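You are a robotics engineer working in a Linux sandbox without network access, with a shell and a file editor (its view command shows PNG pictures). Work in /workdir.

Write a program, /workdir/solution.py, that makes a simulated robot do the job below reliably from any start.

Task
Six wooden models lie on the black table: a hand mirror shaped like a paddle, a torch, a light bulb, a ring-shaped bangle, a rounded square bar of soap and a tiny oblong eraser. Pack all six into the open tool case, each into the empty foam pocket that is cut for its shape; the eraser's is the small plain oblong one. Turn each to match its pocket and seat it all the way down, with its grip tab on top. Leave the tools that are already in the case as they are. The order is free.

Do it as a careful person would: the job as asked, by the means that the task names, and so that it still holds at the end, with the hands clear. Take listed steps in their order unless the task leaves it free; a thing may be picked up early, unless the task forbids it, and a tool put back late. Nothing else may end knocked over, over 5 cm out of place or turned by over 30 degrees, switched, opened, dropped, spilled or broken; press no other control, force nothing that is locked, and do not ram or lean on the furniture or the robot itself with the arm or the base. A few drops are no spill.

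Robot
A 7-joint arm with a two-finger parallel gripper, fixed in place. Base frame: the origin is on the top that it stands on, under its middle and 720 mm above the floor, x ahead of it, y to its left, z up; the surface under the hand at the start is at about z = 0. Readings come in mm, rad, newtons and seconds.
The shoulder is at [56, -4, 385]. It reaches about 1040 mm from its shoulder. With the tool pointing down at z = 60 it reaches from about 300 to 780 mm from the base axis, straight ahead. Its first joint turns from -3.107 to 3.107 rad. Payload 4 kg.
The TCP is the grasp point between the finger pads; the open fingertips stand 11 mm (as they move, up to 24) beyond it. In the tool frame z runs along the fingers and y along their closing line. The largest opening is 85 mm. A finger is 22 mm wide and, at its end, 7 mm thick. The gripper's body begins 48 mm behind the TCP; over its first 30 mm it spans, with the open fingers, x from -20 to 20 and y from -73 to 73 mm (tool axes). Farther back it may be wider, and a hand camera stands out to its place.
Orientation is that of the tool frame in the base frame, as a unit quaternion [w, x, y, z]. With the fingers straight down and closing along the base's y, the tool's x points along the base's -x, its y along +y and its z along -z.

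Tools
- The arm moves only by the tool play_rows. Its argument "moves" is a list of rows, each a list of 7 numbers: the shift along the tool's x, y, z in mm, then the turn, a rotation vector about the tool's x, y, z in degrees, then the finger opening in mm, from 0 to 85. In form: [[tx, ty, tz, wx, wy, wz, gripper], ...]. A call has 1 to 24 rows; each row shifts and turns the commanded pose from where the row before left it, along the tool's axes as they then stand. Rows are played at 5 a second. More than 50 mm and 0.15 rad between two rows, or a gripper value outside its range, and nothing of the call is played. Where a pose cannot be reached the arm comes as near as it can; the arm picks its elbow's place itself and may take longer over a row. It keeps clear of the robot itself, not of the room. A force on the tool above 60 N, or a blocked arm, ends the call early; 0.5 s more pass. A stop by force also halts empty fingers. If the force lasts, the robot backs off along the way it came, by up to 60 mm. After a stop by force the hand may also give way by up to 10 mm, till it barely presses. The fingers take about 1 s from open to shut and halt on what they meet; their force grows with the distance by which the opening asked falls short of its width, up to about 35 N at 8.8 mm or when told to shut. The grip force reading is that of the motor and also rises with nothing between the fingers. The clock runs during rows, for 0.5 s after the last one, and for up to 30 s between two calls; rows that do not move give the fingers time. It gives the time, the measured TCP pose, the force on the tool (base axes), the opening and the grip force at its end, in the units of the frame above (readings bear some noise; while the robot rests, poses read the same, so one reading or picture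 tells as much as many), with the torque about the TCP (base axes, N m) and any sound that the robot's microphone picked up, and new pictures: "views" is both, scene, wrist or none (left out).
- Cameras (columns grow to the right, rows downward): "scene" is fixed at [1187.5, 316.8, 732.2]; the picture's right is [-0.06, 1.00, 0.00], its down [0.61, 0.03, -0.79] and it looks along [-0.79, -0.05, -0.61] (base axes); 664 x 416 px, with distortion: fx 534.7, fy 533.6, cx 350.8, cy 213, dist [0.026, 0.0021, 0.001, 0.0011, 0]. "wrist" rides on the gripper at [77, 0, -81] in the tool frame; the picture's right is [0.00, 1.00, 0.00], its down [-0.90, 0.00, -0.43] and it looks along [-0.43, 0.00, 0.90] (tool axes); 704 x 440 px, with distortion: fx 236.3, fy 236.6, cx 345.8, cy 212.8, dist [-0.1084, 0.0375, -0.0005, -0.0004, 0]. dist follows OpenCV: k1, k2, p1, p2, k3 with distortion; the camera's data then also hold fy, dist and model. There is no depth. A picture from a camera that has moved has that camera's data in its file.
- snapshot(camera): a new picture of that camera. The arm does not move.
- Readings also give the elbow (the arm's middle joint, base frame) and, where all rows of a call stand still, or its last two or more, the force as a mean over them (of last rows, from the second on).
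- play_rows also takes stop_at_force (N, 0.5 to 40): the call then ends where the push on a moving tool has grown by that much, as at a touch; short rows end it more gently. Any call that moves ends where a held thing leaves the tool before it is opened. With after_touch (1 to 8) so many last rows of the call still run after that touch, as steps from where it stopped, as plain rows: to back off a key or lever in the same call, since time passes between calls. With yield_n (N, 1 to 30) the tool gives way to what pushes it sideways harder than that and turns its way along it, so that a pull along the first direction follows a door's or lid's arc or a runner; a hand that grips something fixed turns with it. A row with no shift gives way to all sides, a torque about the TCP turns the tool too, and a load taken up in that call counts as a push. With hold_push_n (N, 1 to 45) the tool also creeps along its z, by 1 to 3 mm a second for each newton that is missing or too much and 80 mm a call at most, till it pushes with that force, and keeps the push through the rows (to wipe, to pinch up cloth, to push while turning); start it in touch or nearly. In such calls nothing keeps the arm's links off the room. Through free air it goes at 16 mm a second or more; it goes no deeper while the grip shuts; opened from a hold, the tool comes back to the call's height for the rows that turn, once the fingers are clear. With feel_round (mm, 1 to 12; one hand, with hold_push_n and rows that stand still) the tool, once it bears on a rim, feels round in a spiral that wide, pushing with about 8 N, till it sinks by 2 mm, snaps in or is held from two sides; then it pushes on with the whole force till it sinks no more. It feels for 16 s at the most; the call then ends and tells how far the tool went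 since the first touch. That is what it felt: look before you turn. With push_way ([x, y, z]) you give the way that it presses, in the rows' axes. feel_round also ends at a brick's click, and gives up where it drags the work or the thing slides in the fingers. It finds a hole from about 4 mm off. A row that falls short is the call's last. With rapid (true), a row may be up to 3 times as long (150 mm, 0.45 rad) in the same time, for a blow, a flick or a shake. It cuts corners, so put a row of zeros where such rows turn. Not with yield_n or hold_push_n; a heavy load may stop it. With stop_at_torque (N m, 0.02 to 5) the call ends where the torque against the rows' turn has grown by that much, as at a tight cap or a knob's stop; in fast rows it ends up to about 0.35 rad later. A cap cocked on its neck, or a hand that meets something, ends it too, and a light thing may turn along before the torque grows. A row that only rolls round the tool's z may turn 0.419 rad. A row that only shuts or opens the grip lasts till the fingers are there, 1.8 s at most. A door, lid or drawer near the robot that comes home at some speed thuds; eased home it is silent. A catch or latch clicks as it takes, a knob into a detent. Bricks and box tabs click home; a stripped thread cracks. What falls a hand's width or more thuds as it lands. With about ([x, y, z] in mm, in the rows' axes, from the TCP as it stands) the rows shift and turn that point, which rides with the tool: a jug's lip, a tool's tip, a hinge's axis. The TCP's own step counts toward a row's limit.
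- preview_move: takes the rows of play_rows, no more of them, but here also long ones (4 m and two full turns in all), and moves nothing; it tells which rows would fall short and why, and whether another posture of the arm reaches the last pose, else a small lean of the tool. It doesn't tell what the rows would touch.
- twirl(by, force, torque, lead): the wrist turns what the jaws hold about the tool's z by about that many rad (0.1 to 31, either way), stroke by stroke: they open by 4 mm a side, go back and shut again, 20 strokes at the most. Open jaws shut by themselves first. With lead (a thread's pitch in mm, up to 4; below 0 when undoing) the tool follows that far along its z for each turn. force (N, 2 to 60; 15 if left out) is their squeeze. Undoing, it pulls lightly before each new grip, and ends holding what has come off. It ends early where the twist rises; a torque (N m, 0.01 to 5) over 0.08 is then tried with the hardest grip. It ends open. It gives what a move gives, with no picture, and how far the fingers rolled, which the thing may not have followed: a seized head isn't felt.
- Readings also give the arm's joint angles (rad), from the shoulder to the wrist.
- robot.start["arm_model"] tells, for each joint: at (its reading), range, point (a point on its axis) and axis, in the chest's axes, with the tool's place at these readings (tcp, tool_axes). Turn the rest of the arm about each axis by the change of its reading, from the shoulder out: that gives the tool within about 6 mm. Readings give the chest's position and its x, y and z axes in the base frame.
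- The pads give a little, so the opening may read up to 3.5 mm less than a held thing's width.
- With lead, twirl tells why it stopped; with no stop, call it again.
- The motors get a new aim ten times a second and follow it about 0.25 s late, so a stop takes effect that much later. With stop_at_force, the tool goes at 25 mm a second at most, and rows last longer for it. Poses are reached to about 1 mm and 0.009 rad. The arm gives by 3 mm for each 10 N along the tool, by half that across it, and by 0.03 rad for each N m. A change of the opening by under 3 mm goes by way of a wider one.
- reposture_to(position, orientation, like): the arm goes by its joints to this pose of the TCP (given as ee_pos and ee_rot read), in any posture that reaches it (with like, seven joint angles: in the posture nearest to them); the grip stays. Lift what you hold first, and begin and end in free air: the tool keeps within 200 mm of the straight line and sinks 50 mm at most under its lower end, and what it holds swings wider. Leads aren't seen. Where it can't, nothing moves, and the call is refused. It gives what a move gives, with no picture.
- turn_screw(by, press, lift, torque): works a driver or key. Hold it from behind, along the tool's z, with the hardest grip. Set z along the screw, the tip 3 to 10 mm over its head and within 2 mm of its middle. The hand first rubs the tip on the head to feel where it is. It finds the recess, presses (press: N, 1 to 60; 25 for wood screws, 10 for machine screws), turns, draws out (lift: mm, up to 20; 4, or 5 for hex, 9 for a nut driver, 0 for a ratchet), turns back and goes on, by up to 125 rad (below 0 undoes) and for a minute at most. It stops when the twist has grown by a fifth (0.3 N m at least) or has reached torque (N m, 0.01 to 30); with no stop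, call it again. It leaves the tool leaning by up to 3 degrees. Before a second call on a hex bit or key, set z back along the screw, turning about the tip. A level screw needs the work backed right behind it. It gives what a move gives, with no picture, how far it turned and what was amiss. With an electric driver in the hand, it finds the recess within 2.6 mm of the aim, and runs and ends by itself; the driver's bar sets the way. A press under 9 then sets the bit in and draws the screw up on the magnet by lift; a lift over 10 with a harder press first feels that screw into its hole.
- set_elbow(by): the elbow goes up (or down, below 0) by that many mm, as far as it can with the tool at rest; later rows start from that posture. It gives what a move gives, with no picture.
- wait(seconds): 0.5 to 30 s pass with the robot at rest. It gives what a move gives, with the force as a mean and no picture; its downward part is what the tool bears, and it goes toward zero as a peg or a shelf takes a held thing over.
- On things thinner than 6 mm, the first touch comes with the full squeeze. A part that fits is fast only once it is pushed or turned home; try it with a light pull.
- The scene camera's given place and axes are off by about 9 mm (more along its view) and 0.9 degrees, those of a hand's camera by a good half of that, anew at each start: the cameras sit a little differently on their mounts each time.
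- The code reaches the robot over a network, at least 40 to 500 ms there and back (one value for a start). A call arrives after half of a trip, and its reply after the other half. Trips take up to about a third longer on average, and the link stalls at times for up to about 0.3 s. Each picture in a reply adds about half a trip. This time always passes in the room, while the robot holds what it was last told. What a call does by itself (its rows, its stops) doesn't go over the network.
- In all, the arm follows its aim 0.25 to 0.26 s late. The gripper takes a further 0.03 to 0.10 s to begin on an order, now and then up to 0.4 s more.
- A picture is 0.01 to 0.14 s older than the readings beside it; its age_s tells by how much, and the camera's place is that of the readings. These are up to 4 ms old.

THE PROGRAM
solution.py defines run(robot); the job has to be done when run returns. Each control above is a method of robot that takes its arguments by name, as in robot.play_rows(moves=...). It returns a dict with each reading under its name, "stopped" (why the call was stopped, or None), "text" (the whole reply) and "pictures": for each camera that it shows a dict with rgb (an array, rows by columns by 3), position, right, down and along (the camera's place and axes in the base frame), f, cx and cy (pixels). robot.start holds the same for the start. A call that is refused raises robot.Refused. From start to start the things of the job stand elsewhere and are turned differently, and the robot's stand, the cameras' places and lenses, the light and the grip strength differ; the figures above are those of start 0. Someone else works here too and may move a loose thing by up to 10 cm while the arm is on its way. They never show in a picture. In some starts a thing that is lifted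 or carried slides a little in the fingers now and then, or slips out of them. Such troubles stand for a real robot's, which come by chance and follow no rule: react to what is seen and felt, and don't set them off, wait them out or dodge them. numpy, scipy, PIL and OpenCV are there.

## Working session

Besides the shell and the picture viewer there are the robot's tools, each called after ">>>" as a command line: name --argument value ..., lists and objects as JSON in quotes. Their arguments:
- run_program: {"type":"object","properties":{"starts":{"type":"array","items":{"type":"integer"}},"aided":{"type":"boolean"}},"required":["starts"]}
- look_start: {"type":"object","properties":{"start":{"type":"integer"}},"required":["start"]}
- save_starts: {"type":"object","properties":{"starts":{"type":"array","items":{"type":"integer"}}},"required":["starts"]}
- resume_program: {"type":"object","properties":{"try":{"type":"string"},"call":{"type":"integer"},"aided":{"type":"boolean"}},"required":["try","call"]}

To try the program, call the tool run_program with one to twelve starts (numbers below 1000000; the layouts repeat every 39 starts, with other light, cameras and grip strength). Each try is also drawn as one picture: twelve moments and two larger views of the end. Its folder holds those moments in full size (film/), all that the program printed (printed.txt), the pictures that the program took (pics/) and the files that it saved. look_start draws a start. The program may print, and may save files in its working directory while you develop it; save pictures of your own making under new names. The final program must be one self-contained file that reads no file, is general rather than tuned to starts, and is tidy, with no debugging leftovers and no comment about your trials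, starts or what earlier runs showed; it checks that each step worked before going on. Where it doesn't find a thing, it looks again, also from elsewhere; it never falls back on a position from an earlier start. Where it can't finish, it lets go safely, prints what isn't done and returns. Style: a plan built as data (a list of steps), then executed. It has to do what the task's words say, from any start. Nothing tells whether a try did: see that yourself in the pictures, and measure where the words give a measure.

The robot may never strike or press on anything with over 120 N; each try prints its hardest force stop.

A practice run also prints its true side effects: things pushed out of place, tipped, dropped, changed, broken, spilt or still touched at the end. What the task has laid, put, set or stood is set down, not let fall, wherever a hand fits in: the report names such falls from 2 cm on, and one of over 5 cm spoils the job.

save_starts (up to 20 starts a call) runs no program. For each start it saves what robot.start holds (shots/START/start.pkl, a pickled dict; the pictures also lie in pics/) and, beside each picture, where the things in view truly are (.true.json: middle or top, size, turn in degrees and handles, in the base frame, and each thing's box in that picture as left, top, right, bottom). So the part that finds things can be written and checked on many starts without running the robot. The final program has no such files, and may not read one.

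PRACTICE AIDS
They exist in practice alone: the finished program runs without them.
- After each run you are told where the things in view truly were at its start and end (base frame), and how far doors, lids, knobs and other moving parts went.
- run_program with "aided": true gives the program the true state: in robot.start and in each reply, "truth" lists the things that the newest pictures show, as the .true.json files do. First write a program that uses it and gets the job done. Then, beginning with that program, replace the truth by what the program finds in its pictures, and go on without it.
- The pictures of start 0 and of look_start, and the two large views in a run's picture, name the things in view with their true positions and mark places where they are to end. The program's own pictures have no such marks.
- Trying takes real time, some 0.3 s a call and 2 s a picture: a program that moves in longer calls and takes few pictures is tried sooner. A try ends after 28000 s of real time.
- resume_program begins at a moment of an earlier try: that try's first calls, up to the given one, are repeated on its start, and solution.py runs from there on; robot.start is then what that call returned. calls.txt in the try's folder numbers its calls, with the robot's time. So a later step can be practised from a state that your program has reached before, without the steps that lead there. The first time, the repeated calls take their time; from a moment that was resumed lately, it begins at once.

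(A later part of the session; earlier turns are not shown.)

View /workdir/runs/041_start3930/film.png

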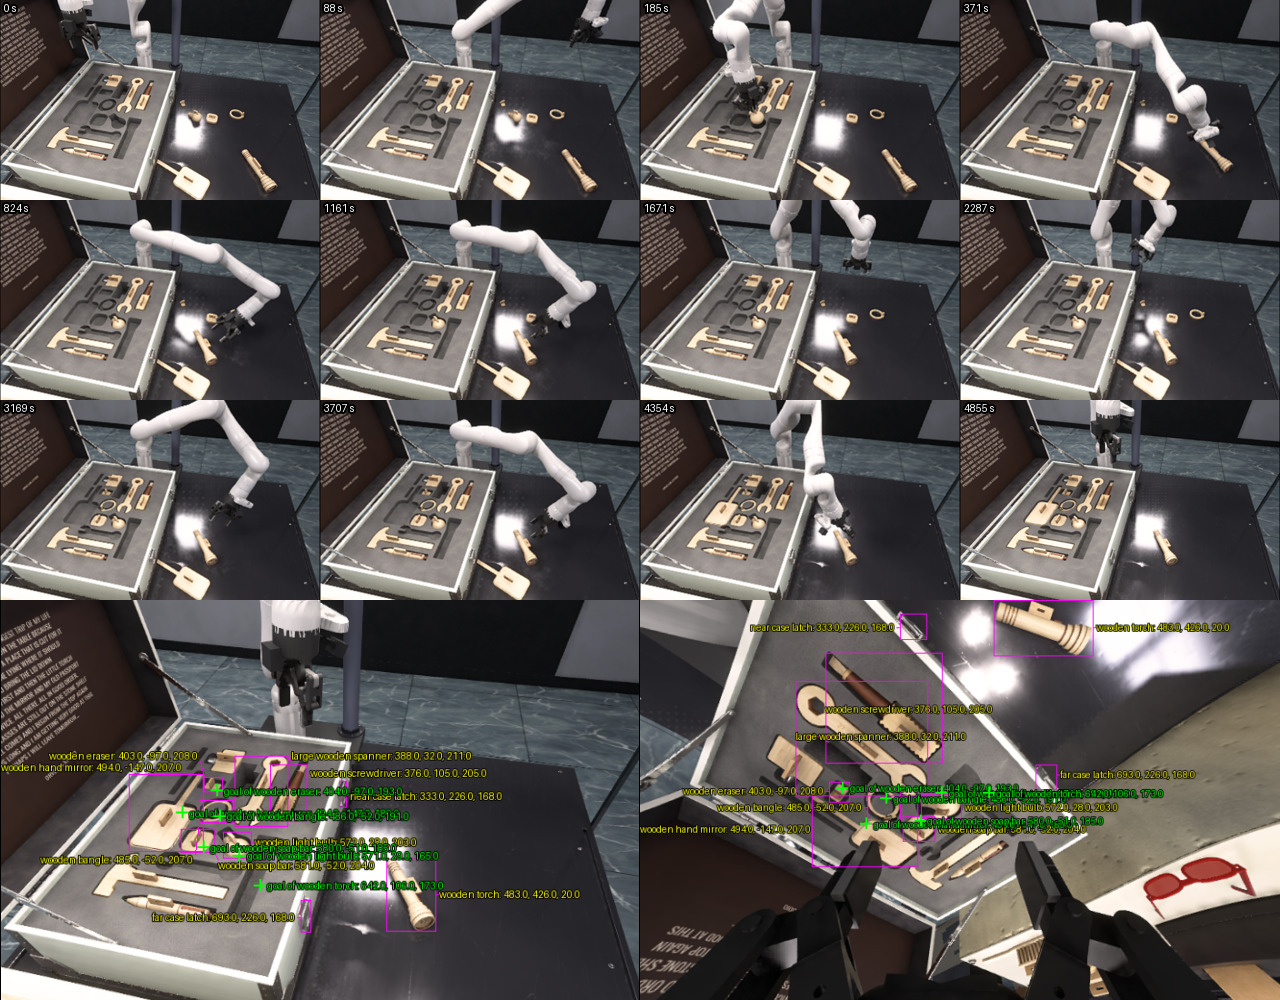

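```bash
cd /workdir; ls runs/041_start3930; ls runs/041_start3930/pics | wc -l; wc -l dev/src/*.py; cat dev/src/f_job.py
```

```text
calls.txt
film
film.png
pics
printed.txt
solution.py
738
   116 dev/src/a_head.py
   231 dev/src/b_shapes.py
   565 dev/src/c_vision.py
   258 dev/src/d_arm.py
   397 dev/src/e_plan.py
   518 dev/src/f_job.py
  2085 total

# --------------------------------------------------------------------------------- the robot

class Arm:
    """Drives the robot and keeps its latest reading."""

    STILL = [0.0] * 6

    def __init__(self, robot):
        self.robot, self.reading = robot, robot.start
        self.aim, self.opening = self.tool, 85      # what the tool and the fingers were last told
        self.kinematics = Kinematics(robot.start)
        self.given_mount = inverse(self.tool) @ picture_pose(robot.start["pictures"]["wrist"])
        self.camera = Camera(self.given_mount)

    @property
    def tool(self):
        return tool_pose(self.reading)

    @property
    def joints(self):
        return np.array(self.reading["joint angles"])

    @property
    def gap(self):
        return self.reading["finger_gap"]

    def note(self, reading):
        self.reading = reading
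        if reading["stopped"]:
            self.aim = self.tool
        return not reading["stopped"]

    def play(self, rows, **options):
        """Plays rows with the fingers as last told; True if nothing stopped them."""
        moves = [[*map(float, row), float(self.opening)] for row in rows]
        return self.note(self.robot.play_rows(moves=moves, **options))

    def set_fingers(self, opening):
        if opening != self.opening:
            self.opening = min(opening, 85)
            self.play([self.STILL] * 2)

    def glide(self, target, step=8, **options):
        """Moves the tool straight to a pose, by this many mm a row; True if nothing stopped it."""
        way, self.aim = inverse(self.aim) @ target, target
        shift, turn = way[:3, 3], turn_vector(way)
        count = 1 + int(max(length(shift), 150 * length(turn)) / step)
        track = [pose(share * shift, share * turn) for share in np.linspace(0, 1, count + 1)]
        moves = [inverse(a) @ b for a, b in itertools.pairwise(track)]
        rows = [[*move[:3, 3], *np.degrees(turn_vector(move))] for move in moves] + [self.STILL]
        return all(self.play(rows[k:k + 24], **options) for k in range(0, len(rows), 24))

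    def swing(self, joints, halvings=2):
        """Goes a short way by the joints, in parts if the robot refuses the whole; True if nothing stopped it."""
        tool = self.kinematics.forward(joints[None])[0][0]
        orientation = np.roll(Rotation.from_matrix(tool[:3, :3]).as_quat(), 1)
        try:
            reading = self.robot.reposture_to(position=tool[:3, 3].tolist(), orientation=orientation.tolist(),
                                              like=joints.tolist())
        except self.robot.Refused:
            if not halvings:
                return self.glide(tool, 15)
            return all(self.swing(goal, halvings - 1) for goal in ((self.joints + joints) / 2, joints))
        self.aim = tool
        return self.note(reading)

    def wrist_view(self):
        self.play([self.STILL], views="wrist")
        picture = self.reading["pictures"]["wrist"]
        carrier = pose(self.reading["ee_pos"], picture_pose(picture)[:3, :3] @ self.given_mount[:3, :3].T)
        return View(picture, self.camera, carrier, self.gap)

    def scene_view(self):
        picture = self.robot.snapshot(camera="scene")["pictures"]["scene"]
        return View(picture, Camera(np.eye(4)), picture_pose(picture))


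# ----------------------------------------------------------------------------------- the job

# Places to look at, in the case's frame.
FOAM_MIDDLE = (20, 40, FOAM_TOP)
TABLE_SPOTS = [(60, 560, 0), (-40, 430, 0), (-250, 580, 0), (-470, 330, 0)]
OUTER_SPOTS = [(-520, 650, 0), (-500, 120, 0), (-200, 780, 0), (180, 760, 0), (240, 380, 0), (-200, 330, 0)]
UNDER_CASE = [(-170, 250, 0), (130, 250, 0)]

CASE_SPREAD = (10, 10, 5, 0.01, 0.01, 0.05)
CASE_REACHES = [(16, 14, 12, 10, 8), (8, 6, 6, 4), (4, 3, 2, 2)]
PULL_LIMIT = 40                 # newtons
NUDGES = [(0, 0), (0, 0), (2, 0), (-2, 0), (0, 2), (0, -2)]


class Job:
    """The steps of the job. Each raises Setback if it has not worked."""

    def __init__(self, robot):
        self.arm = Arm(robot)
        self.planner = Planner(self.arm.kinematics)
        self.room = self.load = self.transfer = self.way_back = None
        self.case_may_have_sunk = self.reviewed = False
        self.close_views = []
        self.lost_at = {}
        self.failed = {shape: [] for shape in SHAPES}

    # Moving and looking

    def travel(self, goals, replans=3):
        """Goes to the first of these postures to which there is a clear route."""
        routes = (self.planner.route(self.room, self.arm.joints, goal, self.arm.gap, self.load) for goal in goals)
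        route = next((route for route in routes if route is not None), None)
        if route is None:
            raise Setback("the arm finds no clear way")
        for start, end in itertools.pairwise(route):
            for joints in np.linspace(start, end, 2 + int(np.abs(end - start).max() / 0.8))[1:]:
                self.check_move(self.arm.swing(joints))
                if replans and np.abs(self.arm.joints - joints).max() > 0.25:
                    return self.travel(goals, replans - 1)

    def check_move(self, finished):
        if self.load and self.arm.gap < min(1.0, self.transfer.grip.width - 4):
            shape, self.load = self.load.shape, None
            self.lost_at[shape] = self.arm.tool[:3, 3]
            raise Setback("it slipped out of the fingers")
        if not finished:
            raise Setback(f"the arm was stopped ({self.arm.reading['stopped']})")

    def look(self, point, distance, slants, earlier=(), margin=25):
        """The earlier views and, for each slant from the vertical, a new one of the point."""
        views = list(earlier)
        for slant in slants:
            self.travel(self.planner.viewpoints(self.room, self.arm.joints, self.arm.camera.mount, point,
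                                                distance, slant, views, margin)[:60:5])
            views.append(self.arm.wrist_view())
        return views

    def take_stock(self, views, wanted, worst_lie):
        """Finds the wanted models on the table, and others that have plainly left their places."""
        for shape, frame in self.room.models.items():
            if shape not in wanted and frame[2, 3] < 100:
                fit = judge(views, partial(shape_edges, shape), frame, self.room)
                if fit.seen > 0.8 and fit.score < 0.3:
                    wanted = [*wanted, shape]
        found = find_models(wanted, views, self.room, worst_lie)
        self.room.models.update(found)
        return found

    def find(self, shape, views, in_case):
        """Whether the views show a model, however it lies; if so, its pose is noted."""
        if not in_case:
            return shape in self.take_stock(views, [shape], ASKEW)
        if (frame := find_in_case(shape, views, self.room)) is not None:
            self.room.models[shape] = frame
        return frame is not None

    def missing(self):
        return [shape for shape in SHAPES if shape not in self.room.models]

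    def unpacked(self):
        return [shape for shape in SHAPES if not (self.room and self.room.is_seated(shape))]

    # Finding the case and the models

    def spot_case(self):
        """Finds the case roughly; failing that, raises and turns the hand so that both cameras see anew."""
        case = find_case(self.arm.wrist_view(), self.arm.scene_view())
        if case is None:
            turn = flat_pose(0, 0, np.copysign(2, self.arm.joints[6]))
            self.arm.glide(raised(self.arm.aim, 40) @ turn, stop_at_force=8)
            raise Setback("the case is not in sight")
        self.room = Room(case, doubt=30)

    def free_arm(self):
        """Draws the arm away from anything that it stands close to."""
        self.arm.set_fingers(85)
        self.check_move(self.arm.swing(self.planner.way_out(self.room, self.arm.joints)))

    def measure_case(self):
        """Measures the case from several sides, and with it the hand camera's mount and colour cast."""
        views = self.look(apply(self.room.case, FOAM_MIDDLE), 380, [0.25], margin=40)
        case, match = spot_case(views[0], self.room.case, 100, np.radians(np.arange(-6, 7, 1.5)), 4)[0]
        if match < 0.35:
            raise Setback("the hand's camera does not find the case")
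        self.room = Room(case)
        views = self.look(apply(self.room.case, FOAM_MIDDLE), 290, [0.55, 0.15, 0.55], views, margin=40)
        foam = apply(self.room.case, grid((-300, 195), (330, 240), 10, FOAM_TOP))
        red, _, blue = np.median(np.vstack([sample(view.rgb, view.project(foam))[view.shows(foam)]
                                            for view in views]), 0)
        self.arm.camera.blue_gain = red / blue
        for view in views:
            view.develop()
        for reaches in CASE_REACHES:
            fit = fit_case(views, self.room.case, CASE_SPREAD, reaches, self.unpacked(),
                           mount_spread=(5, 5, 6, 0.01, 0.01, 0.01))
            self.room.case = fit.frame
        if fit.score < GOOD_FIT:
            self.arm.camera.mount = self.arm.given_mount
            raise Setback("the pockets do not match the pictures")

    def remeasure_case(self, shape):
        """Measures the case anew after a pull on a model on which it rested."""
        if not self.case_may_have_sunk:
            return
        self.case_may_have_sunk, views = False, []
        self.arm.set_fingers(85)
        for slants in ([0.15, 0.55, 0.55], [0.4, 0.25]):
            views = self.look(apply(self.room.case, FOAM_MIDDLE), 290, slants, views, margin=40)
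            case = self.room.case
            for reaches in CASE_REACHES:
                fit = fit_case(views, case, CASE_SPREAD, reaches, self.unpacked())
                case = fit.frame
            if fit.score > GOOD_FIT:
                self.room.move_case(case)
                return
        raise Setback("the pockets do not match the pictures")

    def survey_table(self):
        views = []
        for count, spot in enumerate(TABLE_SPOTS + OUTER_SPOTS, 1):
            views += self.look(apply(self.room.table, spot), 430, [0.3], views[-1:])[-1:]
            if count >= len(TABLE_SPOTS) and count % 2 == 0:
                self.take_stock(views, self.missing(), UPRIGHT)
                self.take_stock(views, self.missing(), TIPPED)
                if not self.missing():
                    return

    def search(self, shape):
        """Looks for a model that is not where it was: near there first, then everywhere."""
        points = list(apply(self.room.case, [*TABLE_SPOTS, FOAM_MIDDLE, *OUTER_SPOTS]))
        if shape in self.lost_at:
            last = self.lost_at[shape]
            points = [last, *sorted(points, key=lambda point: length((point - last)[:2]))]
        from_above = [(point, [0.25, 0.5]) for point in points]
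        from_low = [(point, [0.9, 1.0]) for point in apply(self.room.table, UNDER_CASE)]
        for point, slants in from_above + from_low:
            if shape in self.room.models:
                return
            self.arm.set_fingers(85)
            level = self.room.level_under(point)
            with suppress(Setback):
                views = self.look((*point[:2], level), 370, slants)
                if level:
                    views = self.look((*point[:2], level), 290, [0.7, 0.7], views, margin=40)
                self.find(shape, views, level > 0)
        if shape not in self.room.models:
            raise DeadEnd("it is nowhere to be seen")

    def inspect(self, shape):
        """Measures a model from close by."""
        point = self.lost_at[shape] = apply(self.room.models[shape], shape.centre)
        self.arm.set_fingers(85)
        self.close_views, in_case = [], self.room.level_under(point) > 0
        for slants in ([0.5, 0.6, 0.3], [0.8]) if in_case else ([0.5, 0.6], [0.3]):
            self.close_views = self.look(point, 185 + 0.4 * shape.radius, slants, self.close_views)
            found = self.find(shape, self.close_views, in_case)
            if found and tilt_of(self.room.models[shape]) < 0.15:
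                return
        if not found:
            del self.room.models[shape]
            raise Setback("it is no longer where it was")

    # Moving one model

    def choose_grip(self, shape):
        if self.room.is_covered(shape):
            raise DeadEnd("another model lies over its pocket")
        self.reviewed = False
        if self.room.pins(shape, self.room.models[shape]):
            self.case_may_have_sunk = True
            options, shift_it = [self.planner.pull(self.room, shape)], self.tug
        else:
            options, shift_it = self.planner.transfers(self.room, shape, self.failed[shape]), self.draw_out
        self.transfer = next(filter(None, options), None)
        if not self.transfer:
            shift_it(shape)
            raise Setback("it had to be drawn into the open first")
        self.failed[shape].append(self.transfer.grip)       # till it has served

    def tug(self, shape):
        """Works a pinned model part of the way out, by short strokes that all begin in the same place."""
        frame = self.room.models[shape]
        picks = self.planner.possible_picks(self.room.without(shape), frame, grips_on(shape))
        if not picks:
            raise DeadEnd("it cannot be reached")
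        _, ready, grip = picks[0]
        tool, stroke = frame @ grip.reach, 35 * self.room.way_free(shape, frame)
        self.arm.set_fingers(grip.opening)
        self.travel([ready])
        for _ in range(6):
            self.check_move(self.arm.glide(tool, 5, stop_at_force=12))
            self.arm.set_fingers(0)
            pulled = self.arm.gap > grip.width - 4 and self.arm.glide(shifted(tool, stroke), stop_at_force=PULL_LIMIT)
            self.arm.set_fingers(grip.opening)
            if not pulled:
                break
        self.check_move(self.arm.glide(self.arm.aim @ STANDOFF, stop_at_force=15))

    def draw_out(self, shape):
        """Draws a model that cannot be gripped along with the shut fingers."""
        ready, tool, way = next(self.planner.drags(self.room, shape), [None] * 3)
        if ready is None:
            raise DeadEnd("it cannot be reached")
        self.arm.set_fingers(0)
        self.travel([ready])
        self.arm.glide(tool, 4, stop_at_force=15)
        self.arm.glide(shifted(self.arm.aim, way), 4, stop_at_force=12)
        self.room.models[shape] = shifted(self.room.models[shape], (self.arm.tool - tool)[:3, 3] * (1, 1, 0))
        self.check_move(self.arm.glide(self.arm.aim @ STANDOFF, stop_at_force=15))

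    def approach(self, shape):
        """Brings the open fingers in front of the model and sees that it is still there."""
        self.arm.set_fingers(self.transfer.grip.opening)
        self.travel([self.transfer.ready])
        frame = self.room.models[shape]
        prepare = View.on_top_of if frame[2, 3] > 100 else View.clear_of
        views = [prepare(view, self.room.without(shape)) for view in (self.arm.wrist_view(), *self.close_views)]
        fit = fit_model(shape, views[:1], frame, self.room, SLIDING)
        away = length(apply(fit.frame, shape.centre) - apply(frame, shape.centre))
        if fit.seen > 0.2 and (fit.score < 0.4 or away > 5 and fit.score > GOOD_FIT):
            raise Setback("it has been moved")
        self.room.models[shape] = fit_model(shape, views, frame, self.room).frame

    def grasp(self, shape):
        grip = self.transfer.grip
        target = self.room.models[shape] @ grip.reach
        self.check_move(self.arm.glide(target, 5, stop_at_force=12) or difference(self.arm.tool, target)[0] < 4)
        miss = (inverse(target) @ self.arm.tool)[:3, 3] * (1, 0, 1)
        self.arm.set_fingers(0)
        if not max(grip.width - 6, 1) < self.arm.gap < grip.width + 4:
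            width = self.arm.gap
            self.arm.set_fingers(grip.opening)
            raise Setback(f"the fingers shut to {width:.0f} mm instead of {grip.width:.0f} mm")
        self.load = Load(shape, grip.hold @ pose(miss), grip.hold @ pose(miss))

    def lift(self, shape):
        tool, shifts = self.arm.tool, self.transfer.escape
        step = 2 if self.room.pins(shape, self.room.models[shape]) else 8
        below = shifted(self.room.models.pop(shape), shifts[-1] * (1, 1, 0))
        self.way_back = None
        for shift in shifts if shifts[-1][:2].any() else shifts[-1:]:
            self.check_move(self.arm.glide(shifted(tool, shift), step, stop_at_force=PULL_LIMIT))
        below = below @ self.transfer.grip.reach @ inverse(self.transfer.grip.hold)
        self.way_back = replace(self.transfer, goal=inverse(self.room.case) @ below, hover=self.arm.joints)
        self.measure_load()
        if difference(self.load.hold, self.transfer.grip.hold)[0] > 7:
            raise Setback("it has slid in the fingers")

    def measure_load(self):
        """Sees how the model sits in the fingers; returns the rest of the view."""
        view, load = self.arm.wrist_view(), self.load
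        self.check_move(True)
        fit, slid = fit_held_model(load.shape, view.clear_of(self.room), view.carrier @ inverse(load.settled),
                                   self.room)
        load.hold = inverse(fit.frame) @ view.carrier
        if slid:
            load.settled = load.hold
        view.free &= ~view.cover(load.shape.parts, fit.frame)
        return view

    def carry(self, shape):
        self.travel([self.transfer.hover])

    def tool_over_goal(self, height):
        return raised(self.room.case @ self.transfer.goal @ self.load.hold, height)

    def track_case(self, views):
        """Corrects the case's pose by the pockets that these views show."""
        fit = fit_case(views, self.room.case, (1, 1, 0.2, 5e-4, 5e-4, 0.003), (6, 4, 3), self.unpacked())
        if fit.score < 0.4 and fit.seen > 0.1:
            case, _ = spot_case(views[0], self.room.case, 110, np.radians(np.arange(-21, 22, 1.5)), 4)[0]
            fit = fit_case(views, case, (8, 8, 0.2, 5e-4, 5e-4, 0.03), (12, 8, 6, 4, 3), self.unpacked())
        if fit.score > GOOD_FIT:
            self.room.move_case(fit.frame)

    def align(self, height):
        """Brings the model this high over its goal, measuring it and the pockets in the same pictures."""
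        views = []
        for _ in range(3):
            views.append(self.measure_load())
            if self.transfer.goal[2, 3] > 100:
                self.track_case(views)
            target = self.tool_over_goal(height)
            close = np.less(difference(self.arm.tool, target), (3, 0.04)).all()
            self.arm.glide(target, 5, stop_at_force=8)
            self.check_move(True)
            if close:
                return

    def lower(self, nudge):
        """Lowers the model till it stands; returns how far that is above its goal."""
        seated = shifted(self.tool_over_goal(0), self.room.case[:3, :2] @ nudge)
        if any(nudge):
            self.arm.glide(raised(seated, self.arm.aim[2, 3] - seated[2, 3]))
        if self.arm.glide(raised(seated, 8), 2, stop_at_force=5):
            self.arm.glide(raised(seated, -12), 1, stop_at_force=5)
        self.check_move(True)
        return self.arm.tool[2, 3] - seated[2, 3]

    def set_down(self, shape):
        """Sets the model down, afresh if it stops short; well inside its pocket it needs no third try."""
        depth = rise_over(shape, self.transfer.goal) - HOVER
        for count, nudge in enumerate(NUDGES):
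            self.align(depth + 8)
            if self.lower(nudge) < (max(0.55 * depth, 10) if count else 5.5):
                return
            rise = self.tool_over_goal(depth + 12)[2, 3] - self.arm.aim[2, 3]
            self.check_move(self.arm.glide(raised(self.arm.aim, max(rise, 5))))
        raise Setback("it does not go all the way down")

    def release(self, shape):
        """Opens the fingers and draws them up along their pads."""
        frame = self.room.models[shape] = self.arm.tool @ inverse(self.load.hold)
        self.load = None
        self.arm.set_fingers(self.transfer.grip.width + 14)
        closing = self.arm.tool[:3, 1]
        upward = unit((0, 0, 1) - closing[2] * closing)
        self.check_move(self.arm.glide(shifted(self.arm.tool, rise_over(shape, frame) * upward)))

    def confirm(self, shape):
        """Sees from two sides how the model has come to lie."""
        frame = self.room.models[shape]
        self.failed[shape].clear()
        if frame[2, 3] > 100:
            self.arm.set_fingers(85)
            views = self.look(apply(frame, shape.centre), 200, [0.5], [self.arm.wrist_view()])
            fit = fit_model(shape, [view.clear_of(self.room.without(shape)) for view in views], frame, self.room)
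            self.room.models[shape] = fit.frame
            if fit.score < GOOD_FIT:
                self.lost_at[shape] = self.room.models.pop(shape)[:3, 3]
            if not self.room.is_seated(shape):
                raise Setback("it is not all the way down in its pocket")

    def recover(self):
        """After a setback: sets down what is held, if possible where it came from, and backs away."""
        if self.load and self.way_back:
            self.transfer, self.way_back = self.way_back, None
            with suppress(Setback):
                self.check_move(self.arm.glide(raised(self.arm.aim, 30), stop_at_force=10))
                self.carry(self.load.shape)
        if self.load:
            drop = self.arm.tool[2, 3] - self.room.level_under(self.arm.tool[:3, 3])
            self.arm.glide(raised(self.arm.aim, -drop), 2, stop_at_force=5)
            self.release(self.load.shape)
        elif self.room and self.room.clearance(self.arm.tool[None], hand_balls(85))[0] < 10:
            ways_out = np.array([self.arm.aim @ STANDOFF, raised(self.arm.aim, 55), self.arm.aim])
            self.arm.glide(ways_out[self.room.clearance(ways_out, hand_balls(85)).argmax()], stop_at_force=10)

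    # Finishing

    def review(self):
        """Looks over the case; a model that is not as it was left counts as unpacked again."""
        if self.reviewed:
            return
        self.arm.set_fingers(85)
        views = self.look(apply(self.room.case, FOAM_MIDDLE), 300, [0.15, 0.45])
        for shape in set(SHAPES) - set(self.unpacked()):
            fit = fit_model(shape, views, self.room.models[shape], self.room)
            if fit.score < GOOD_FIT or np.greater(difference(fit.frame, self.room.models[shape]), (6, 0.15)).any():
                with suppress(Setback):
                    self.confirm(shape)
        self.reviewed = True

    def withdraw(self):
        self.look(apply(self.room.case, (0, 200, FOAM_TOP)), 380, [0.2], margin=60)


# ---------------------------------------------------------------------------------- the plan

@dataclass
class Task:
    name: str
    steps: list
    shape: Shape = None         # the model that the steps pack
    attempts: int = 3
    essential: bool = False     # nothing can follow if it fails


MOVE_MODEL = [Job.remeasure_case, Job.search, Job.inspect, Job.choose_grip, Job.approach, Job.grasp, Job.lift,
              Job.carry, Job.set_down, Job.release, Job.confirm]
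PACKING = [Task(f"pack the {shape.name}", MOVE_MODEL, shape, attempts=16) for shape in SHAPES]
PLAN = [
    Task("find the case", [Job.spot_case, Job.free_arm, Job.measure_case], essential=True),
    Task("survey the table", [Job.survey_table]),
    *PACKING,
    Task("check the case", [Job.review]),
    *PACKING,                   # whatever is still not in its pocket
    Task("check the case again", [Job.review]),
    *PACKING,
    Task("withdraw", [Job.withdraw]),
]


def perform(job, task):
    """Goes through a task's steps, afresh after each setback; True once it is done."""
    subject = [task.shape] if task.shape else []
    for _ in range(task.attempts):
        try:
            for step in task.steps:
                if task.shape and step is not Job.confirm and job.room.is_seated(task.shape):
                    return True
                step(job, *subject)
            if not task.shape or job.room.is_seated(task.shape):
                return True
        except Exception as setback:
            print(f"{task.name}: {setback}")
            with suppress(Exception):
                job.recover()
            if isinstance(setback, DeadEnd) and task.shape:
                break
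    return False


def run(robot):
    job = Job(robot)
    for task in PLAN:
        if not perform(job, task) and task.essential:
            break
    left = [shape.name for shape in job.unpacked()]
    print(f"Not packed: {', '.join(left)}." if left else "All six models are in their pockets.")
```

```bash
cd /workdir; cat dev/src/c_vision.py
```

```text
# ------------------------------------------------------------------------------------ vision

GOOD_FIT = 0.55                 # the score from which a fit is believed
SURE_FIT = 0.72                 # the score from which no better one is looked for
SLIDING = (8, 8, 0.5, 0.003, 0.003, 0.2)    # how far a pose may be off, along and about x, y and z
ANY_WAY = (6, 6, 6, 0.2, 0.2, 0.2)
# How a model may lie: on its base, between the case and its trestle, on any face, on other things.
UPRIGHT, PINNED, TIPPED, ASKEW = range(4)


def tool_pose(reading):
    return pose(reading["ee_pos"], Rotation.from_quat(np.roll(reading["ee_rot"], -1)).as_matrix())


def picture_pose(picture):
    axes = np.column_stack([picture["right"], picture["down"], picture["along"]])
    return pose(picture["position"], Rotation.from_matrix(axes).as_matrix())


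def sample(image, pixels):
    """Interpolated values at a 2-D array of pixel places."""
    return cv2.remap(image, pixels.astype(np.float32), None, cv2.INTER_LINEAR,
                     borderMode=cv2.BORDER_REPLICATE)


def disc(radius):
    return cv2.getStructuringElement(cv2.MORPH_ELLIPSE, (2 * radius + 1,) * 2)


def fill(image, outline, value=1):
    cv2.fillPoly(image, [np.round(np.reshape(outline, (-1, 2)) * 16).astype(np.int32)], value, shift=4)


def hull(points):
    """Indices of the convex hull, anticlockwise as a picture shows it."""
    return cv2.convexHull(np.float32(points), clockwise=True, returnPoints=False)[:, 0]


def ramp(values, low, high):
    return np.clip((values - low) / (high - low), 0, 1)


def fingertip(gap):
    """How far the fingertips stand beyond the TCP."""
    return np.interp(gap, (0, 20, 40, 60, 85), (24, 23.7, 22, 18.6, 11))


def hand_parts(gap):
    """The parts of the hand that its own camera sees, in the tool's frame."""
    tip, inner = fingertip(gap), gap / 2
    link = np.vstack([block((-14, inner, tip - 56), (14, inner + 27, tip - 49)),
                      block((-18, 0, -80), (18, 64, -66))])
    finger = [block((-11, inner, tip - 41), (11, inner + 8, tip)),
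              block((-13, inner, tip - 52), (13, inner + 15, tip - 40)), link]
    return finger + [part * (1, -1, 1) for part in finger] + [block((-22, -30, -90), (22, 30, -47))]


@dataclass
class Camera:
    """What is learnt about a camera: where it sits on its carrier, and its colour cast."""
    mount: np.ndarray
    blue_gain: float = 1.03


class View:
    """One picture, and the pose of what carries its camera."""

    def __init__(self, picture, camera, carrier, gap=None):
        self.rgb = np.asarray(picture["rgb"], np.float32)
        self.camera, self.carrier, self.gap = camera, carrier, gap
        self.focal = np.array([picture["f"], picture.get("fy", picture["f"])])
        self.centre = np.array([picture["cx"], picture["cy"]])
        self.lens = picture.get("dist", np.zeros(5))
        self.develop()

    @property
    def eye(self):
        return self.carrier @ self.camera.mount

    def develop(self):
        """Works out the maps of wood, of what may be wood, of shade and of what the hand leaves free."""
        red, blue = self.rgb[..., 0], self.rgb[..., 2]
        warm = ramp(red - self.camera.blue_gain * blue, 5, 40)
        # Overexposed wood is as white as glare, but it ends sharply where glare fades out.
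        crisp = ramp(cv2.morphologyEx(red, cv2.MORPH_GRADIENT, disc(2)), 120, 165)
        pale = ramp(red, 90, 250) * cv2.GaussianBlur(cv2.dilate(crisp, disc(3)), (0, 0), 1.5)
        self.wood = np.dstack([warm, np.maximum(warm, pale)]).astype(np.float32)
        self.solid = np.maximum(warm, ramp(red, 170, 230)).astype(np.float32)
        self.shade = -2.5 * np.log(cv2.GaussianBlur(blue + self.rgb[..., 1], (0, 0), 0.6) + 30)
        self.free = np.pad(np.ones_like(red, bool)[5:-5, 5:-5], 5)
        if self.gap is not None:
            self.free &= ~self.cover(hand_parts(self.gap), self.carrier)

    def cover(self, parts, frame, border=4):
        """The pixels that convex parts take up, with a border."""
        covered = np.zeros(self.rgb.shape[:2], np.uint8)
        for part in parts:
            local = apply(inverse(self.eye) @ frame, part)
            if local[:, 2].min() > 5:
                fill(covered, self.pixels(along_outline(local[hull(local[:, :2] / local[:, 2:])], 3)[0]))
        return cv2.dilate(covered, disc(border)) > 0

    def cover_foam(self, outlines, room):
        """The pixels that outlines on the foam take up."""
        covered = np.zeros(self.free.shape, np.uint8)
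        for outline in outlines if self.eye[2, 3] > FOAM_TOP else ():
            local = apply(inverse(self.eye) @ room.case, along_outline(prism(outline, FOAM_TOP), 5)[0])
            if local[:, 2].max() > 5:
                fill(covered, self.pixels(local[local[:, 2] > 5]))
        return covered

    def clear_of(self, room):
        """The same view without the room's wooden things, and with what outshines the foam taken for wood."""
        view = copy(self)
        view.free = self.free & (cv2.dilate(self.cover_foam(PACKED_TOOLS, room), disc(4)) == 0)
        for shape, frame in room.models.items():
            view.free &= ~self.cover(shape.parts, frame)
        foam, red = self.cover_foam([FOAM], room) > 0, self.rgb[..., 0]
        if (foam & view.free).any():
            bright = foam * ramp(red, min(np.median(red[foam & view.free]) + 30, 200), 250)
            view.wood = np.float32(np.dstack([self.wood, np.maximum(self.wood[..., 0], bright)]))
        return view

    def on_top_of(self, room):
        """The same view for a model on the packed things: their wood tells nothing, but edges against it count."""
        known = cv2.dilate(self.cover_foam(PACKED_TOOLS, room), disc(2)) >= self.cover_foam([FOAM], room)
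        known |= self.cover([block(*box) for box in TOOL_TABS], room.case, 1)
        for shape, frame in room.models.items():
            known |= self.cover(shape.parts, frame, 2)
        view, tones = self.clear_of(room), (self.shade + 16, -self.shade - 10)
        view.wood = np.dstack([view.wood, *(1.6 * self.solid * tone for tone in tones)])
        view.free, view.solid = self.free, np.float32(self.solid * (1 - 0.5 * known))
        return view

    def pixels(self, local):
        """Pixel places of points in the camera's frame."""
        flat = local[..., :2] / np.maximum(local[..., 2:], 1)
        flat = flat / np.maximum(length(flat) / 2.2, 1)[..., None]
        x, y = flat[..., 0], flat[..., 1]
        k1, k2, p1, p2, k3 = self.lens
        r = x * x + y * y
        scale = 1 + r * (k1 + r * (k2 + r * k3)) + 2 * (p1 * y + p2 * x)
        return np.stack([x * scale + p2 * r, y * scale + p1 * r], -1) * self.focal + self.centre

    def project(self, points):
        return self.pixels(apply(inverse(self.eye), points))

    def shows(self, points, room=None):
        """Which points are in the picture, and hidden by neither the hand nor the room."""
        local = apply(inverse(self.eye), points)
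        limit = np.array(self.free.shape[::-1]) - 1
        place = np.clip(np.round(self.pixels(local)), 0, limit).astype(int)
        seen = (self.free[place[..., 1], place[..., 0]] > 0) & (local[..., 2] > 20)
        return seen & ~room.hides(self.eye[:3, 3], points) if room else seen


def along_outline(corners, step, drawn=None):
    """Evenly spaced points on a closed outline, with its direction at each."""
    sides = np.roll(corners, -1, 0) - corners
    spans = length(sides if drawn is None else np.roll(drawn, -1, 0) - drawn) + 1e-9
    ends = np.cumsum(spans)
    places = np.arange(step / 2, ends[-1], step)
    side = np.searchsorted(ends, places)
    share = 1 - (ends[side] - places) / spans[side]
    return corners[side] + share[:, None] * sides[side], unit(sides[side])


def foam_edges(outlines, layer):
    rims = [along_outline(prism(outline, FOAM_TOP - 1), 5) for outline in outlines]
    return (*map(np.vstack, zip(*rims)), layer)


def shape_edges(shape, view, frame):
    """Points on the silhouette of the model's body, on that of its tab, and round the tab's shaded faces."""
    eye = apply(inverse(frame), view.eye[:3, 3])
    to_eye = inverse(view.eye) @ frame

    def drawn(points):
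        local = apply(to_eye, points)
        return np.clip(local[:, :2] / np.maximum(local[:, 2:], 10), -2.5, 2.5) * view.focal

    extent = drawn(shape.corners)
    origin, size = extent.min(0) - 4, np.ptp(extent, axis=0) + 9
    step = max(1.5, size.max() / 50)
    mask, rims = np.zeros(size[::-1].astype(int), np.uint8), []
    for part in shape.parts:
        flat = drawn(part)
        rim = hull(flat)
        fill(mask, flat[rim] - origin)
        rims.append(along_outline(part[rim], step, flat[rim]))
    points, directions = map(np.vstack, zip(*rims))
    flat = drawn(points)
    beyond = flat + 1.8 * unit(drawn(points + 0.1 * directions) - flat)[:, ::-1] * (-1, 1) - origin
    column, row = np.clip(np.round(beyond), 0, size - 1).astype(int).T
    outer, on_tab = mask[row, column] == 0, np.arange(len(points))[::-1] < len(rims[-1][0])
    edges = [(points[which], directions[which], "wood") for which in (outer & ~on_tab, outer & on_tab)]
    foot, top = shape.parts[-1][[(0, 4, 6, 2) * 2, (1, 5, 7, 3) * 2], :]
    faces = [np.float32(drawn([foot[k], foot[k + 1], top[k + 1], top[k]])) for k in range(4)]
    facing = [-cv2.contourArea(face, oriented=True) > 1.1 * cv2.arcLength(face, True) for face in faces]
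    if any(facing) and apply(inverse(shape.tab), eye)[2] > -shape.tab_size[2]:
        first = next(k for k in range(4) if facing[k] and not facing[k - 1])
        run = slice(first, first + sum(facing) + 1)
        rim = np.vstack([foot[run], top[run][::-1]])
        edges.append((*along_outline(rim, step, drawn(rim)), "shade"))
    return edges


def find_edges(view, frame, edges, reach, room):
    """Looks across each expected edge for the step in the picture.

    Returns the visible points, their normals, the places found and each step's strength.
    """
    found = []
    for points, directions, layer in edges:
        seen = view.shows(apply(frame, points), room)
        if not seen.any():
            continue
        points, directions = points[seen], directions[seen]
        pixels = view.project(apply(frame, points))
        normals = unit(view.project(apply(frame, points + 0.1 * directions)) - pixels)[:, ::-1] * (-1, 1)
        offsets = np.arange(-reach - 2, reach + 2.1, 0.5)
        profile = sample(getattr(view, layer), pixels[:, None] + offsets[:, None] * normals[:, None])
        steps = profile[:, :-6] + profile[:, 1:-5] - profile[:, 5:-1] - profile[:, 6:]
        steps = np.atleast_3d(steps).max(2) / 2
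        offsets = offsets[3:-3]
        best = 1 + np.argmax((np.tanh(steps) * (1 - 0.4 * (offsets / reach) ** 2))[:, 1:-1], 1)
        before, peak, after = (steps[np.arange(len(best)), best + k] for k in (-1, 0, 1))
        fine = np.clip(0.25 * (after - before) / np.maximum(2 * peak - before - after, 1e-3), -0.5, 0.5)
        places = pixels + (offsets[best] + fine)[:, None] * normals
        found.append((points, normals, places, ramp(peak, 0.12, 0.45)))
    return [np.concatenate(column) for column in zip(*found)]


@dataclass
class Fit:
    frame: np.ndarray
    score: float                # share of the expected edges that the pictures bear out
    seen: float                 # share of the expected edges that are in view
    count: int                  # number of points that were compared


def judge(views, edges_of, frame, room=None):
    support, expected = [np.zeros(0)], 0
    for view in views:
        edges = edges_of(view, frame)
        expected += sum(len(points) for points, _, _ in edges)
        found = find_edges(view, frame, edges, 3, room)
        if found:
            points, _, places, strength = found
            miss = length(view.project(apply(frame, points)) - places)
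            slack = 0.8 + 0.6 * view.focal[0] / length(apply(frame, points) - view.eye[:3, 3])
            support.append(strength * np.exp(-0.5 * (miss / slack) ** 2))
    support = np.concatenate(support)
    count = max(len(support), 15)
    return Fit(frame, support.sum() / count, len(support) / max(expected, 1), count)


def judge_tab(shape, views, frame, room):
    return judge(views, lambda view, frame: shape_edges(shape, view, frame)[1:], frame, room)


def refine(views, edges_of, frame, spread, reaches, axes=None, room=None, mount_spread=()):
    """Moves a frame till its edges meet those in the pictures.

    spread tells how far it may be off, along and about the given axes. With a mount_spread,
    the camera's mount is corrected as well.
    """
    axes = frame if axes is None else axes
    local, camera = inverse(axes) @ frame, views[0].camera
    mount, scales = camera.mount, np.array([*spread, *mount_spread], float)

    def unpack(values):
        values = values * scales
        return (axes @ pose(values[:3], values[3:6]) @ local,
                mount @ pose(values[6:9], values[9:]) if mount_spread else mount)

    def misses(values, matches):
        placed, mounted = unpack(values)
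        return np.concatenate([
            ((view.pixels(apply(inverse(view.carrier @ mounted) @ placed, points)) - places) * normals).sum(1)
            for view, (points, normals, places, _) in matches])

    values, identity = np.zeros(len(scales)), np.eye(len(scales))
    for reach in reaches:
        matches = [(view, found) for view in views
                   if (found := find_edges(view, frame, edges_of(view, frame), reach, room))]
        if not matches:
            break
        strength = np.concatenate([found[3] for _, found in matches])
        miss = misses(values, matches)
        rates = np.column_stack([(misses(values + 1e-3 * way, matches) - miss) / 1e-3 for way in identity])
        step = np.zeros(len(scales))
        for softness in (1.0, 0.5, 0.25, 0.25):
            weights = 0.5 * strength / (1 + ((miss + rates @ step) / (softness * reach)) ** 2)
            weighted = rates.T * weights
            step = -np.linalg.solve(weighted @ rates + identity, weighted @ miss + values)
        values = values + step
        frame, camera.mount = unpack(values)
    return judge(views, edges_of, frame, room)


def grid(low, high, cell, height):
    x, y = np.meshgrid(np.arange(low[0], high[0], cell), np.arange(low[1], high[1], cell))
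    return np.stack([x, y, np.full(x.shape, height)], -1)


def spot_case(view, around, radius, turns, cell):
    """Rough poses of the case, each with how well its white rim and tools match the view; best first."""
    low, high = FOAM.min(0) - 12, FOAM.max(0) + 12
    light = np.full(grid(low, high, cell, 0).shape[:2], 230, np.float32)
    wood = np.zeros_like(light)
    fill(light, (FOAM - low) / cell, 125)
    for outline in OTHER_POCKETS + [pocket_outline(shape) for shape in SHAPES]:
        fill(light, (outline - low) / cell, 85)
    for outline in PACKED_TOOLS:
        fill(light, (outline - low) / cell, 220)
        fill(wood, (outline - low) / cell, 1)
    ground, matches = grid(low - radius, high + radius, cell, FOAM_TOP), []
    red = np.ascontiguousarray(view.rgb[..., 0])
    warmth = ramp(red - view.rgb[..., 2], 12, 45)
    grain = np.indices(ground.shape[:2]).sum(0) % 2     # without it, a blank area would match anything
    layers = (red, light, 120, 30 * grain), (warmth, wood, 0.1, 0.2 * grain)
    for turn in turns:
        frame = around @ flat_pose(0, 0, turn)
        points = apply(frame, ground)
        pixels, seen = view.project(points), view.shows(points)
        match = sum(cv2.matchTemplate(np.float32(np.where(seen, sample(image, pixels), blank) + speckle),
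                                      cv2.GaussianBlur(template, (0, 0), 1), cv2.TM_CCOEFF_NORMED)
                    for image, template, blank, speckle in layers)
        _, score, _, place = cv2.minMaxLoc(match / 2)
        matches.append((frame @ flat_pose(*(np.array(place) * cell - radius), 0), score))
    return sorted(matches, key=lambda match: -match[1])


def fit_case(views, case, spread, reaches, empty, mount_spread=()):
    """Fits the rims of the empty pockets; for a rough fit, also the foam's own rim and the tools."""
    edges = [foam_edges([*OTHER_POCKETS, *map(pocket_outline, empty)], "shade")]
    if reaches[0] > 6:
        edges += [foam_edges([FOAM], "shade"), foam_edges(PACKED_TOOLS, "wood")]
    return refine(views, lambda view, frame: edges, case, spread, reaches, mount_spread=mount_spread)


def find_case(hand_view, fixed_view):
    """The case's rough pose, if the two views together bear one out."""
    def witness(view, guess):
        case, match = spot_case(view, guess, 96, np.radians((-3, 0, 3)), 8)[0]
        fit = fit_case([view], case, (20, 20, 0.1, 1e-3, 1e-3, 0.05), (10, 8, 5), SHAPES)
        return match + fit.score * fit.seen, fit.frame

    options = [(1.15, None)]
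    for view in (hand_view, fixed_view):
        for guess, _ in spot_case(view, flat_pose(400, 0, 0), 850, np.radians(np.arange(0, 360, 5)), 8)[:3]:
            (near, near_case), (far, far_case) = witness(hand_view, guess), witness(fixed_view, guess)
            options.append((near + far, near_case if near > 0.5 else far_case))
    return max(options, key=lambda option: option[0])[1]


def fit_model(shape, views, frame, room, spread=None):
    """Fits a model that lies still; unless a spread is given, it stays true to the table."""
    axes = pose(apply(frame, shape.centre))
    if spread is None and frame[2, 3] > 100:
        spread = ANY_WAY
    elif spread is None and shape.axle is not None:
        axle = frame @ shape.axle
        across = unit(np.cross((0, 0, 1), axle[:3, 0]))
        axes = pose(axle[:3, 3], np.column_stack([axle[:3, 0], across, np.cross(axle[:3, 0], across)]))
        spread = (8, 8, 1.5, 0.3, 0.03, 0.2)
    elif spread is None:
        spread = (8, 8, 2, 0.15, 0.15, 0.2) if tilt_of(frame) > 0.15 else SLIDING
    fit = refine(views, partial(shape_edges, shape), frame, spread, (8, 6, 4, 3, 2), axes, room)
    return replace(fit, frame=shape.at_rest(fit.frame))


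def fit_held_model(shape, view, frame, room):
    """Fits a model in the fingers, and tells whether it has plainly slid or swung between the pads."""
    def silhouette(view, frame):
        return shape_edges(shape, view, frame)[:2]

    closing = view.carrier[:3, 1]
    level = unit(np.cross(closing, (0, 0, -1)))
    pads = pose(apply(view.carrier, (0, 0, 16)), np.column_stack([level, closing, np.cross(level, closing)]))
    still = refine([view], silhouette, frame, (0.4, 0.5, 0.4, 0.004, 0.004, 0.01), (4, 3, 3), pads, room)
    if still.score > 0.92 or still.seen < 0.1:
        return still, False
    options = [(max(still.score, GOOD_FIT), still)]
    for slide, swing in itertools.product((2, 6, 10), (0, 0.12, -0.12, 0.35, -0.35)):
        axes = pads @ pose((0, 0, slide), (0, swing, 0))
        spread = (0.4, 0.5, 2.5, 0.005, 0.06 if swing else 0.004, 0.01)
        fit = refine([view], silhouette, axes @ inverse(pads) @ frame, spread, (8, 6, 4, 3, 3), axes, room)
        doubt = 0.04 + 2 / fit.count + 0.07 * bool(swing)
        options.append((fit.score * np.sqrt(min(fit.count / still.count, 1)) - doubt, fit))
    best = max(options, key=lambda option: option[0])[1]
    return best, best is not still


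def wood_patches(views, room, level):
    """The nearest views, the middle and the radius of each patch at this level that all views show as wood."""
    ground = apply(room.table, grid(*TABLE, 3, level + 7))
    wood, seen = np.uint8(room.without(*SHAPES).from_things(ground) > 3), False
    for view in views:
        eye = view.eye[:3, 3]
        shown = view.shows(ground, room) & (length(ground - eye) < 2.4 * (eye[2] - level))
        wood &= ~shown | (sample(view.solid, view.project(ground)) > 0.5)
        seen = seen | shown
    count, labels = cv2.connectedComponents(cv2.morphologyEx(wood & seen, cv2.MORPH_CLOSE, disc(2)))
    patches = [np.float32(ground[labels == label][:, :2]) for label in range(1, count)]
    for place, radius in (cv2.minEnclosingCircle(points) for points in patches if len(points) > 30):
        middle = np.array([*place, level])
        around = middle + prism(arc(0, 0, 0.7 * radius, count=9), 7)
        if near := [view for view in views if view.shows(around, room).mean() > 0.5]:
            yield sorted(near, key=lambda view: length(view.eye[:3, 3] - middle))[:3], middle, radius


def match_shadows(shape, views, room, middle, radius, stances):
    """Poses near a patch, each with how well the model's shadow from each eye matches the wood."""
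    cell = max(1.5, shape.radius / 45)
    half, slide = cell * round((shape.radius + 55) / cell), cell * round(min(0.8 * radius + 6, 130) / cell)
    ground = middle + grid([-half - slide] * 2, [half + slide] * 2, cell, 0)
    maps = [np.float32(view.shows(ground, room) * (sample(view.solid, view.project(ground)) - 0.5))
            for view in views]
    for stance, yaw in itertools.product(stances, np.radians(np.arange(0, 360, 7.5 if shape.radius > 80 else 15))):
        frame, match = pose(middle, (0, 0, yaw)) @ stance, 0
        for view, wood in zip(views, maps):
            eye, shadow = view.eye[:3, 3], np.zeros([round(2 * half / cell)] * 2, np.uint8)
            for part in shape.parts:
                rays = apply(frame, part) - eye
                flat = (eye - middle + rays * (middle[2] - eye[2]) / rays[:, 2:])[:, :2]
                fill(shadow, (flat[hull(flat)] + half) / cell)
            border = cv2.dilate(shadow, disc(4)) - shadow
            template = np.float32(shadow / max(shadow.sum(), 1) - border / max(border.sum(), 1))
            match = match + cv2.matchTemplate(wood, template, cv2.TM_CCORR) / len(views)
        _, score, _, place = cv2.minMaxLoc(match)
        yield score, shifted(frame, (*(np.array(place) * cell - slide), 0))


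def guess_poses(shape, views, room, middle, radius, lie):
    """The few poses near a patch that are worth fitting."""
    stances = shape.rests[:1] if lie < TIPPED else shape.rests
    if lie == ASKEW:
        slope = min(0.45, 22 / shape.radius)
        turns = [pose(turn=turn) for turn in prism([(0, 0), *arc(0, 0, slope, 0, 300, 6)], 0)]
        stances = [raised(shape.on_table((turn @ rest)[:3, :3]), 4) for rest in stances for turn in turns]
    guesses = sorted(match_shadows(shape, views, room, middle, radius, stances), key=lambda guess: -guess[0])
    guesses = [frame for match, frame in guesses if match > max(0.35, guesses[0][0] - 0.15)]
    count = 30 if lie == ASKEW else 6
    return guesses[:count] + [frame for frame in guesses[count:] if tilt_of(frame) < 0.1][:2]


def roll_to_tab(shape, views, frame, room):
    """Rolls a round model till its tab best explains the edges, and the wood beside its body."""
    rolled = np.array([frame @ shape.axle @ pose(turn=(roll, 0, 0)) @ inverse(shape.axle)
                       for roll in np.radians(np.arange(0, 360, 3))])
    fits = [judge_tab(shape, views, option, room) for option in rolled]
    evidence = np.array([(fit.score - 0.25) * fit.count for fit in fits])
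    tabs = carry(rolled @ shape.tab, prism(np.linspace((-0.4, 0), (0.4, 0), 7) * shape.tab_size[0], -2, -6, -10))
    for view in views:
        beside = np.float32((view.solid - 0.5) * ~view.cover(shape.body, frame))
        evidence += (sample(beside, view.project(tabs)) * view.shows(tabs, room)).sum(1)
    return rolled[evidence.argmax()]


def fits_on_patch(shape, views, room, middle, radius, lie):
    """The ways in which a model may make up a patch of wood, their scores cut where they are in doubt."""
    def fitted(frame):
        fit = fit_model(shape, views, frame, room, ANY_WAY if lie == ASKEW else None)
        return replace(fit, score=fit.score - 0.06 * (lie == ASKEW) - max(0.45 - fit.seen, 0))

    guesses = guess_poses(shape, views[:2], room, middle, radius, lie)
    if shape in room.models and length(room.models[shape][:3, 3] - middle) < 80 and (middle[2] or lie == ASKEW):
        guesses.append(room.models[shape])
    fits = sorted(map(fitted, guesses), key=lambda fit: -fit.score)
    if shape.axle is not None:
        fits = [fitted(roll_to_tab(shape, views, fit.frame, room)) for fit in fits[:1] if fit.score > 0.42]
    return [fit for fit in fits if fit.score > GOOD_FIT and (lie != PINNED or room.pins(shape, fit.frame))]


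def find_models(shapes, views, room, worst_lie):
    """The poses of those of the models that the views show on the table."""
    views = [view.clear_of(room.without(*shapes)) for view in views]
    patches = cache(lambda height: list(wood_patches(views, room, height)))
    ranking, found = [], {}
    for shape in shapes:
        for lie in range(worst_lie + 1):
            fits = [(fit, judge_tab(shape, near, fit.frame, room))
                    for near, middle, radius in patches(TRESTLE_TOP if lie == PINNED else 0)
                    if radius > 0.4 * shape.radius
                    for fit in fits_on_patch(shape, near, room, middle, radius, lie)]
            ranking += [(fit.score + 0.3 * tab.score + 0.05 * (tilt_of(fit.frame) < 0.15), shape, fit.frame)
                        for fit, tab in fits]
            if any(fit.score > SURE_FIT for fit, _ in fits):
                break
    for _, shape, frame in sorted(ranking, key=lambda entry: -entry[0]):
        if shape not in found and all(other.distance(apply(inverse(place) @ frame, shape.centre)) > 0
                                      for other, place in found.items()):
            found[shape] = frame
    return found


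class Carving:
    """The space in and over the foam, as cells that tell how well the views agree on stray wood there."""

    CELL = 3
    LOW, HIGH = np.array([*FOAM.min(0), 135]), np.array([*FOAM.max(0), 300])

    def __init__(self, views, room):
        cells = np.moveaxis(np.indices(((self.HIGH - self.LOW) // self.CELL).astype(int)), 0, -1)
        places = (self.LOW + self.CELL * cells).reshape(len(cells), -1, 3)
        self.case, self.places = room.case, apply(room.case, places)
        votes = [np.interp(sample(view.solid, view.project(self.places)), (0, 0.5, 1), (-2, 0.05, 1))
                 * view.shows(self.places, room) for view in views]
        buried = (places[..., 2] < FOAM_TOP - 2) & ~over_pocket(places)
        self.votes = np.where(buried, -4, np.mean(votes, 0)).reshape(cells.shape[:3])

    def support(self, shape, frames):
        """For each pose, how well the stray wood fills the model and ends with it."""
        skins = [(carry(inverse(self.case) @ frames, skin) - self.LOW) / self.CELL for skin in shape.skins]
        inner, outer = (map_coordinates(self.votes, skin.T, order=0) for skin in skins)
        return inner.mean(0) - outer.clip(0).mean(0)

    def guesses(self, shape, tilt, count=400):
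        """Unlike poses up to this tilt with much support, from random ones that climb by ever smaller steps."""
        random, weights = np.random.default_rng(0), self.votes.clip(1e-6).ravel() ** 2
        seeds = random.choice(self.places.reshape(-1, 3), count, p=weights / weights.sum())
        frames = (poses(seeds, random.uniform(-0.7 * tilt, 0.7 * tilt, (count, 3)))
                  @ poses(0, random.uniform(0, (0, 0, 2 * np.pi), (count, 3)))
                  @ poses(-(random.choice(shape.skins[0], count) + shape.centre) / 2, np.zeros((count, 3))))
        scores, lever = self.support(shape, frames), shape.skins[0].std(0).sum()
        for span in np.geomspace(10, 1, 120):
            shifts, turns = random.normal(size=(2, count, 3)) * random.uniform(0.2 * span, span, (count, 1))
            moved = frames @ poses(0.7 * shifts + shape.centre, turns / lever) @ inverse(pose(shape.centre))
            new_scores = self.support(shape, moved)
            better = (new_scores > scores) & (moved[:, 2, 2] > np.cos(tilt))
            frames[better], scores[better] = moved[better], new_scores[better]
        marks = carry(frames, shape.skins[0][:30])
        for _ in range(24):
            yield frames[scores.argmax()]
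            apart = length(marks - marks[scores.argmax()]).mean(1)
            scores -= np.where(apart < 5, np.inf, 0.02 * (apart < 2 * shape.radius))


def find_in_case(shape, views, room):
    """The pose of a model that lies anyhow in the case, if the views show it."""
    def fitted(frame):
        return fit_model(shape, views, frame, others, ANY_WAY)

    def support(fit):
        return carving.support(shape, fit.frame[None])[0]

    def merit(fit):
        return fit.score + support(fit) + 0.3 * judge_tab(shape, views, fit.frame, others).score

    others = room.without(shape)
    views = [view.on_top_of(others) for view in views]
    carving = Carving(views, others)
    guesses = [*carving.guesses(shape, 0.55), *carving.guesses(shape, np.pi)]
    if shape in room.models:
        guesses.append(room.models[shape])
    fits = sorted(map(fitted, guesses), key=merit)
    if shape.axle is not None:
        fits = [fitted(roll_to_tab(shape, views, fit.frame, others)) for fit in fits[-3:]]
    fits = [fit for fit in fits if fit.score > GOOD_FIT + 0.1 and fit.seen > 0.3 and support(fit) > 0.05]
    return max(fits, key=merit).frame if fits else None
```

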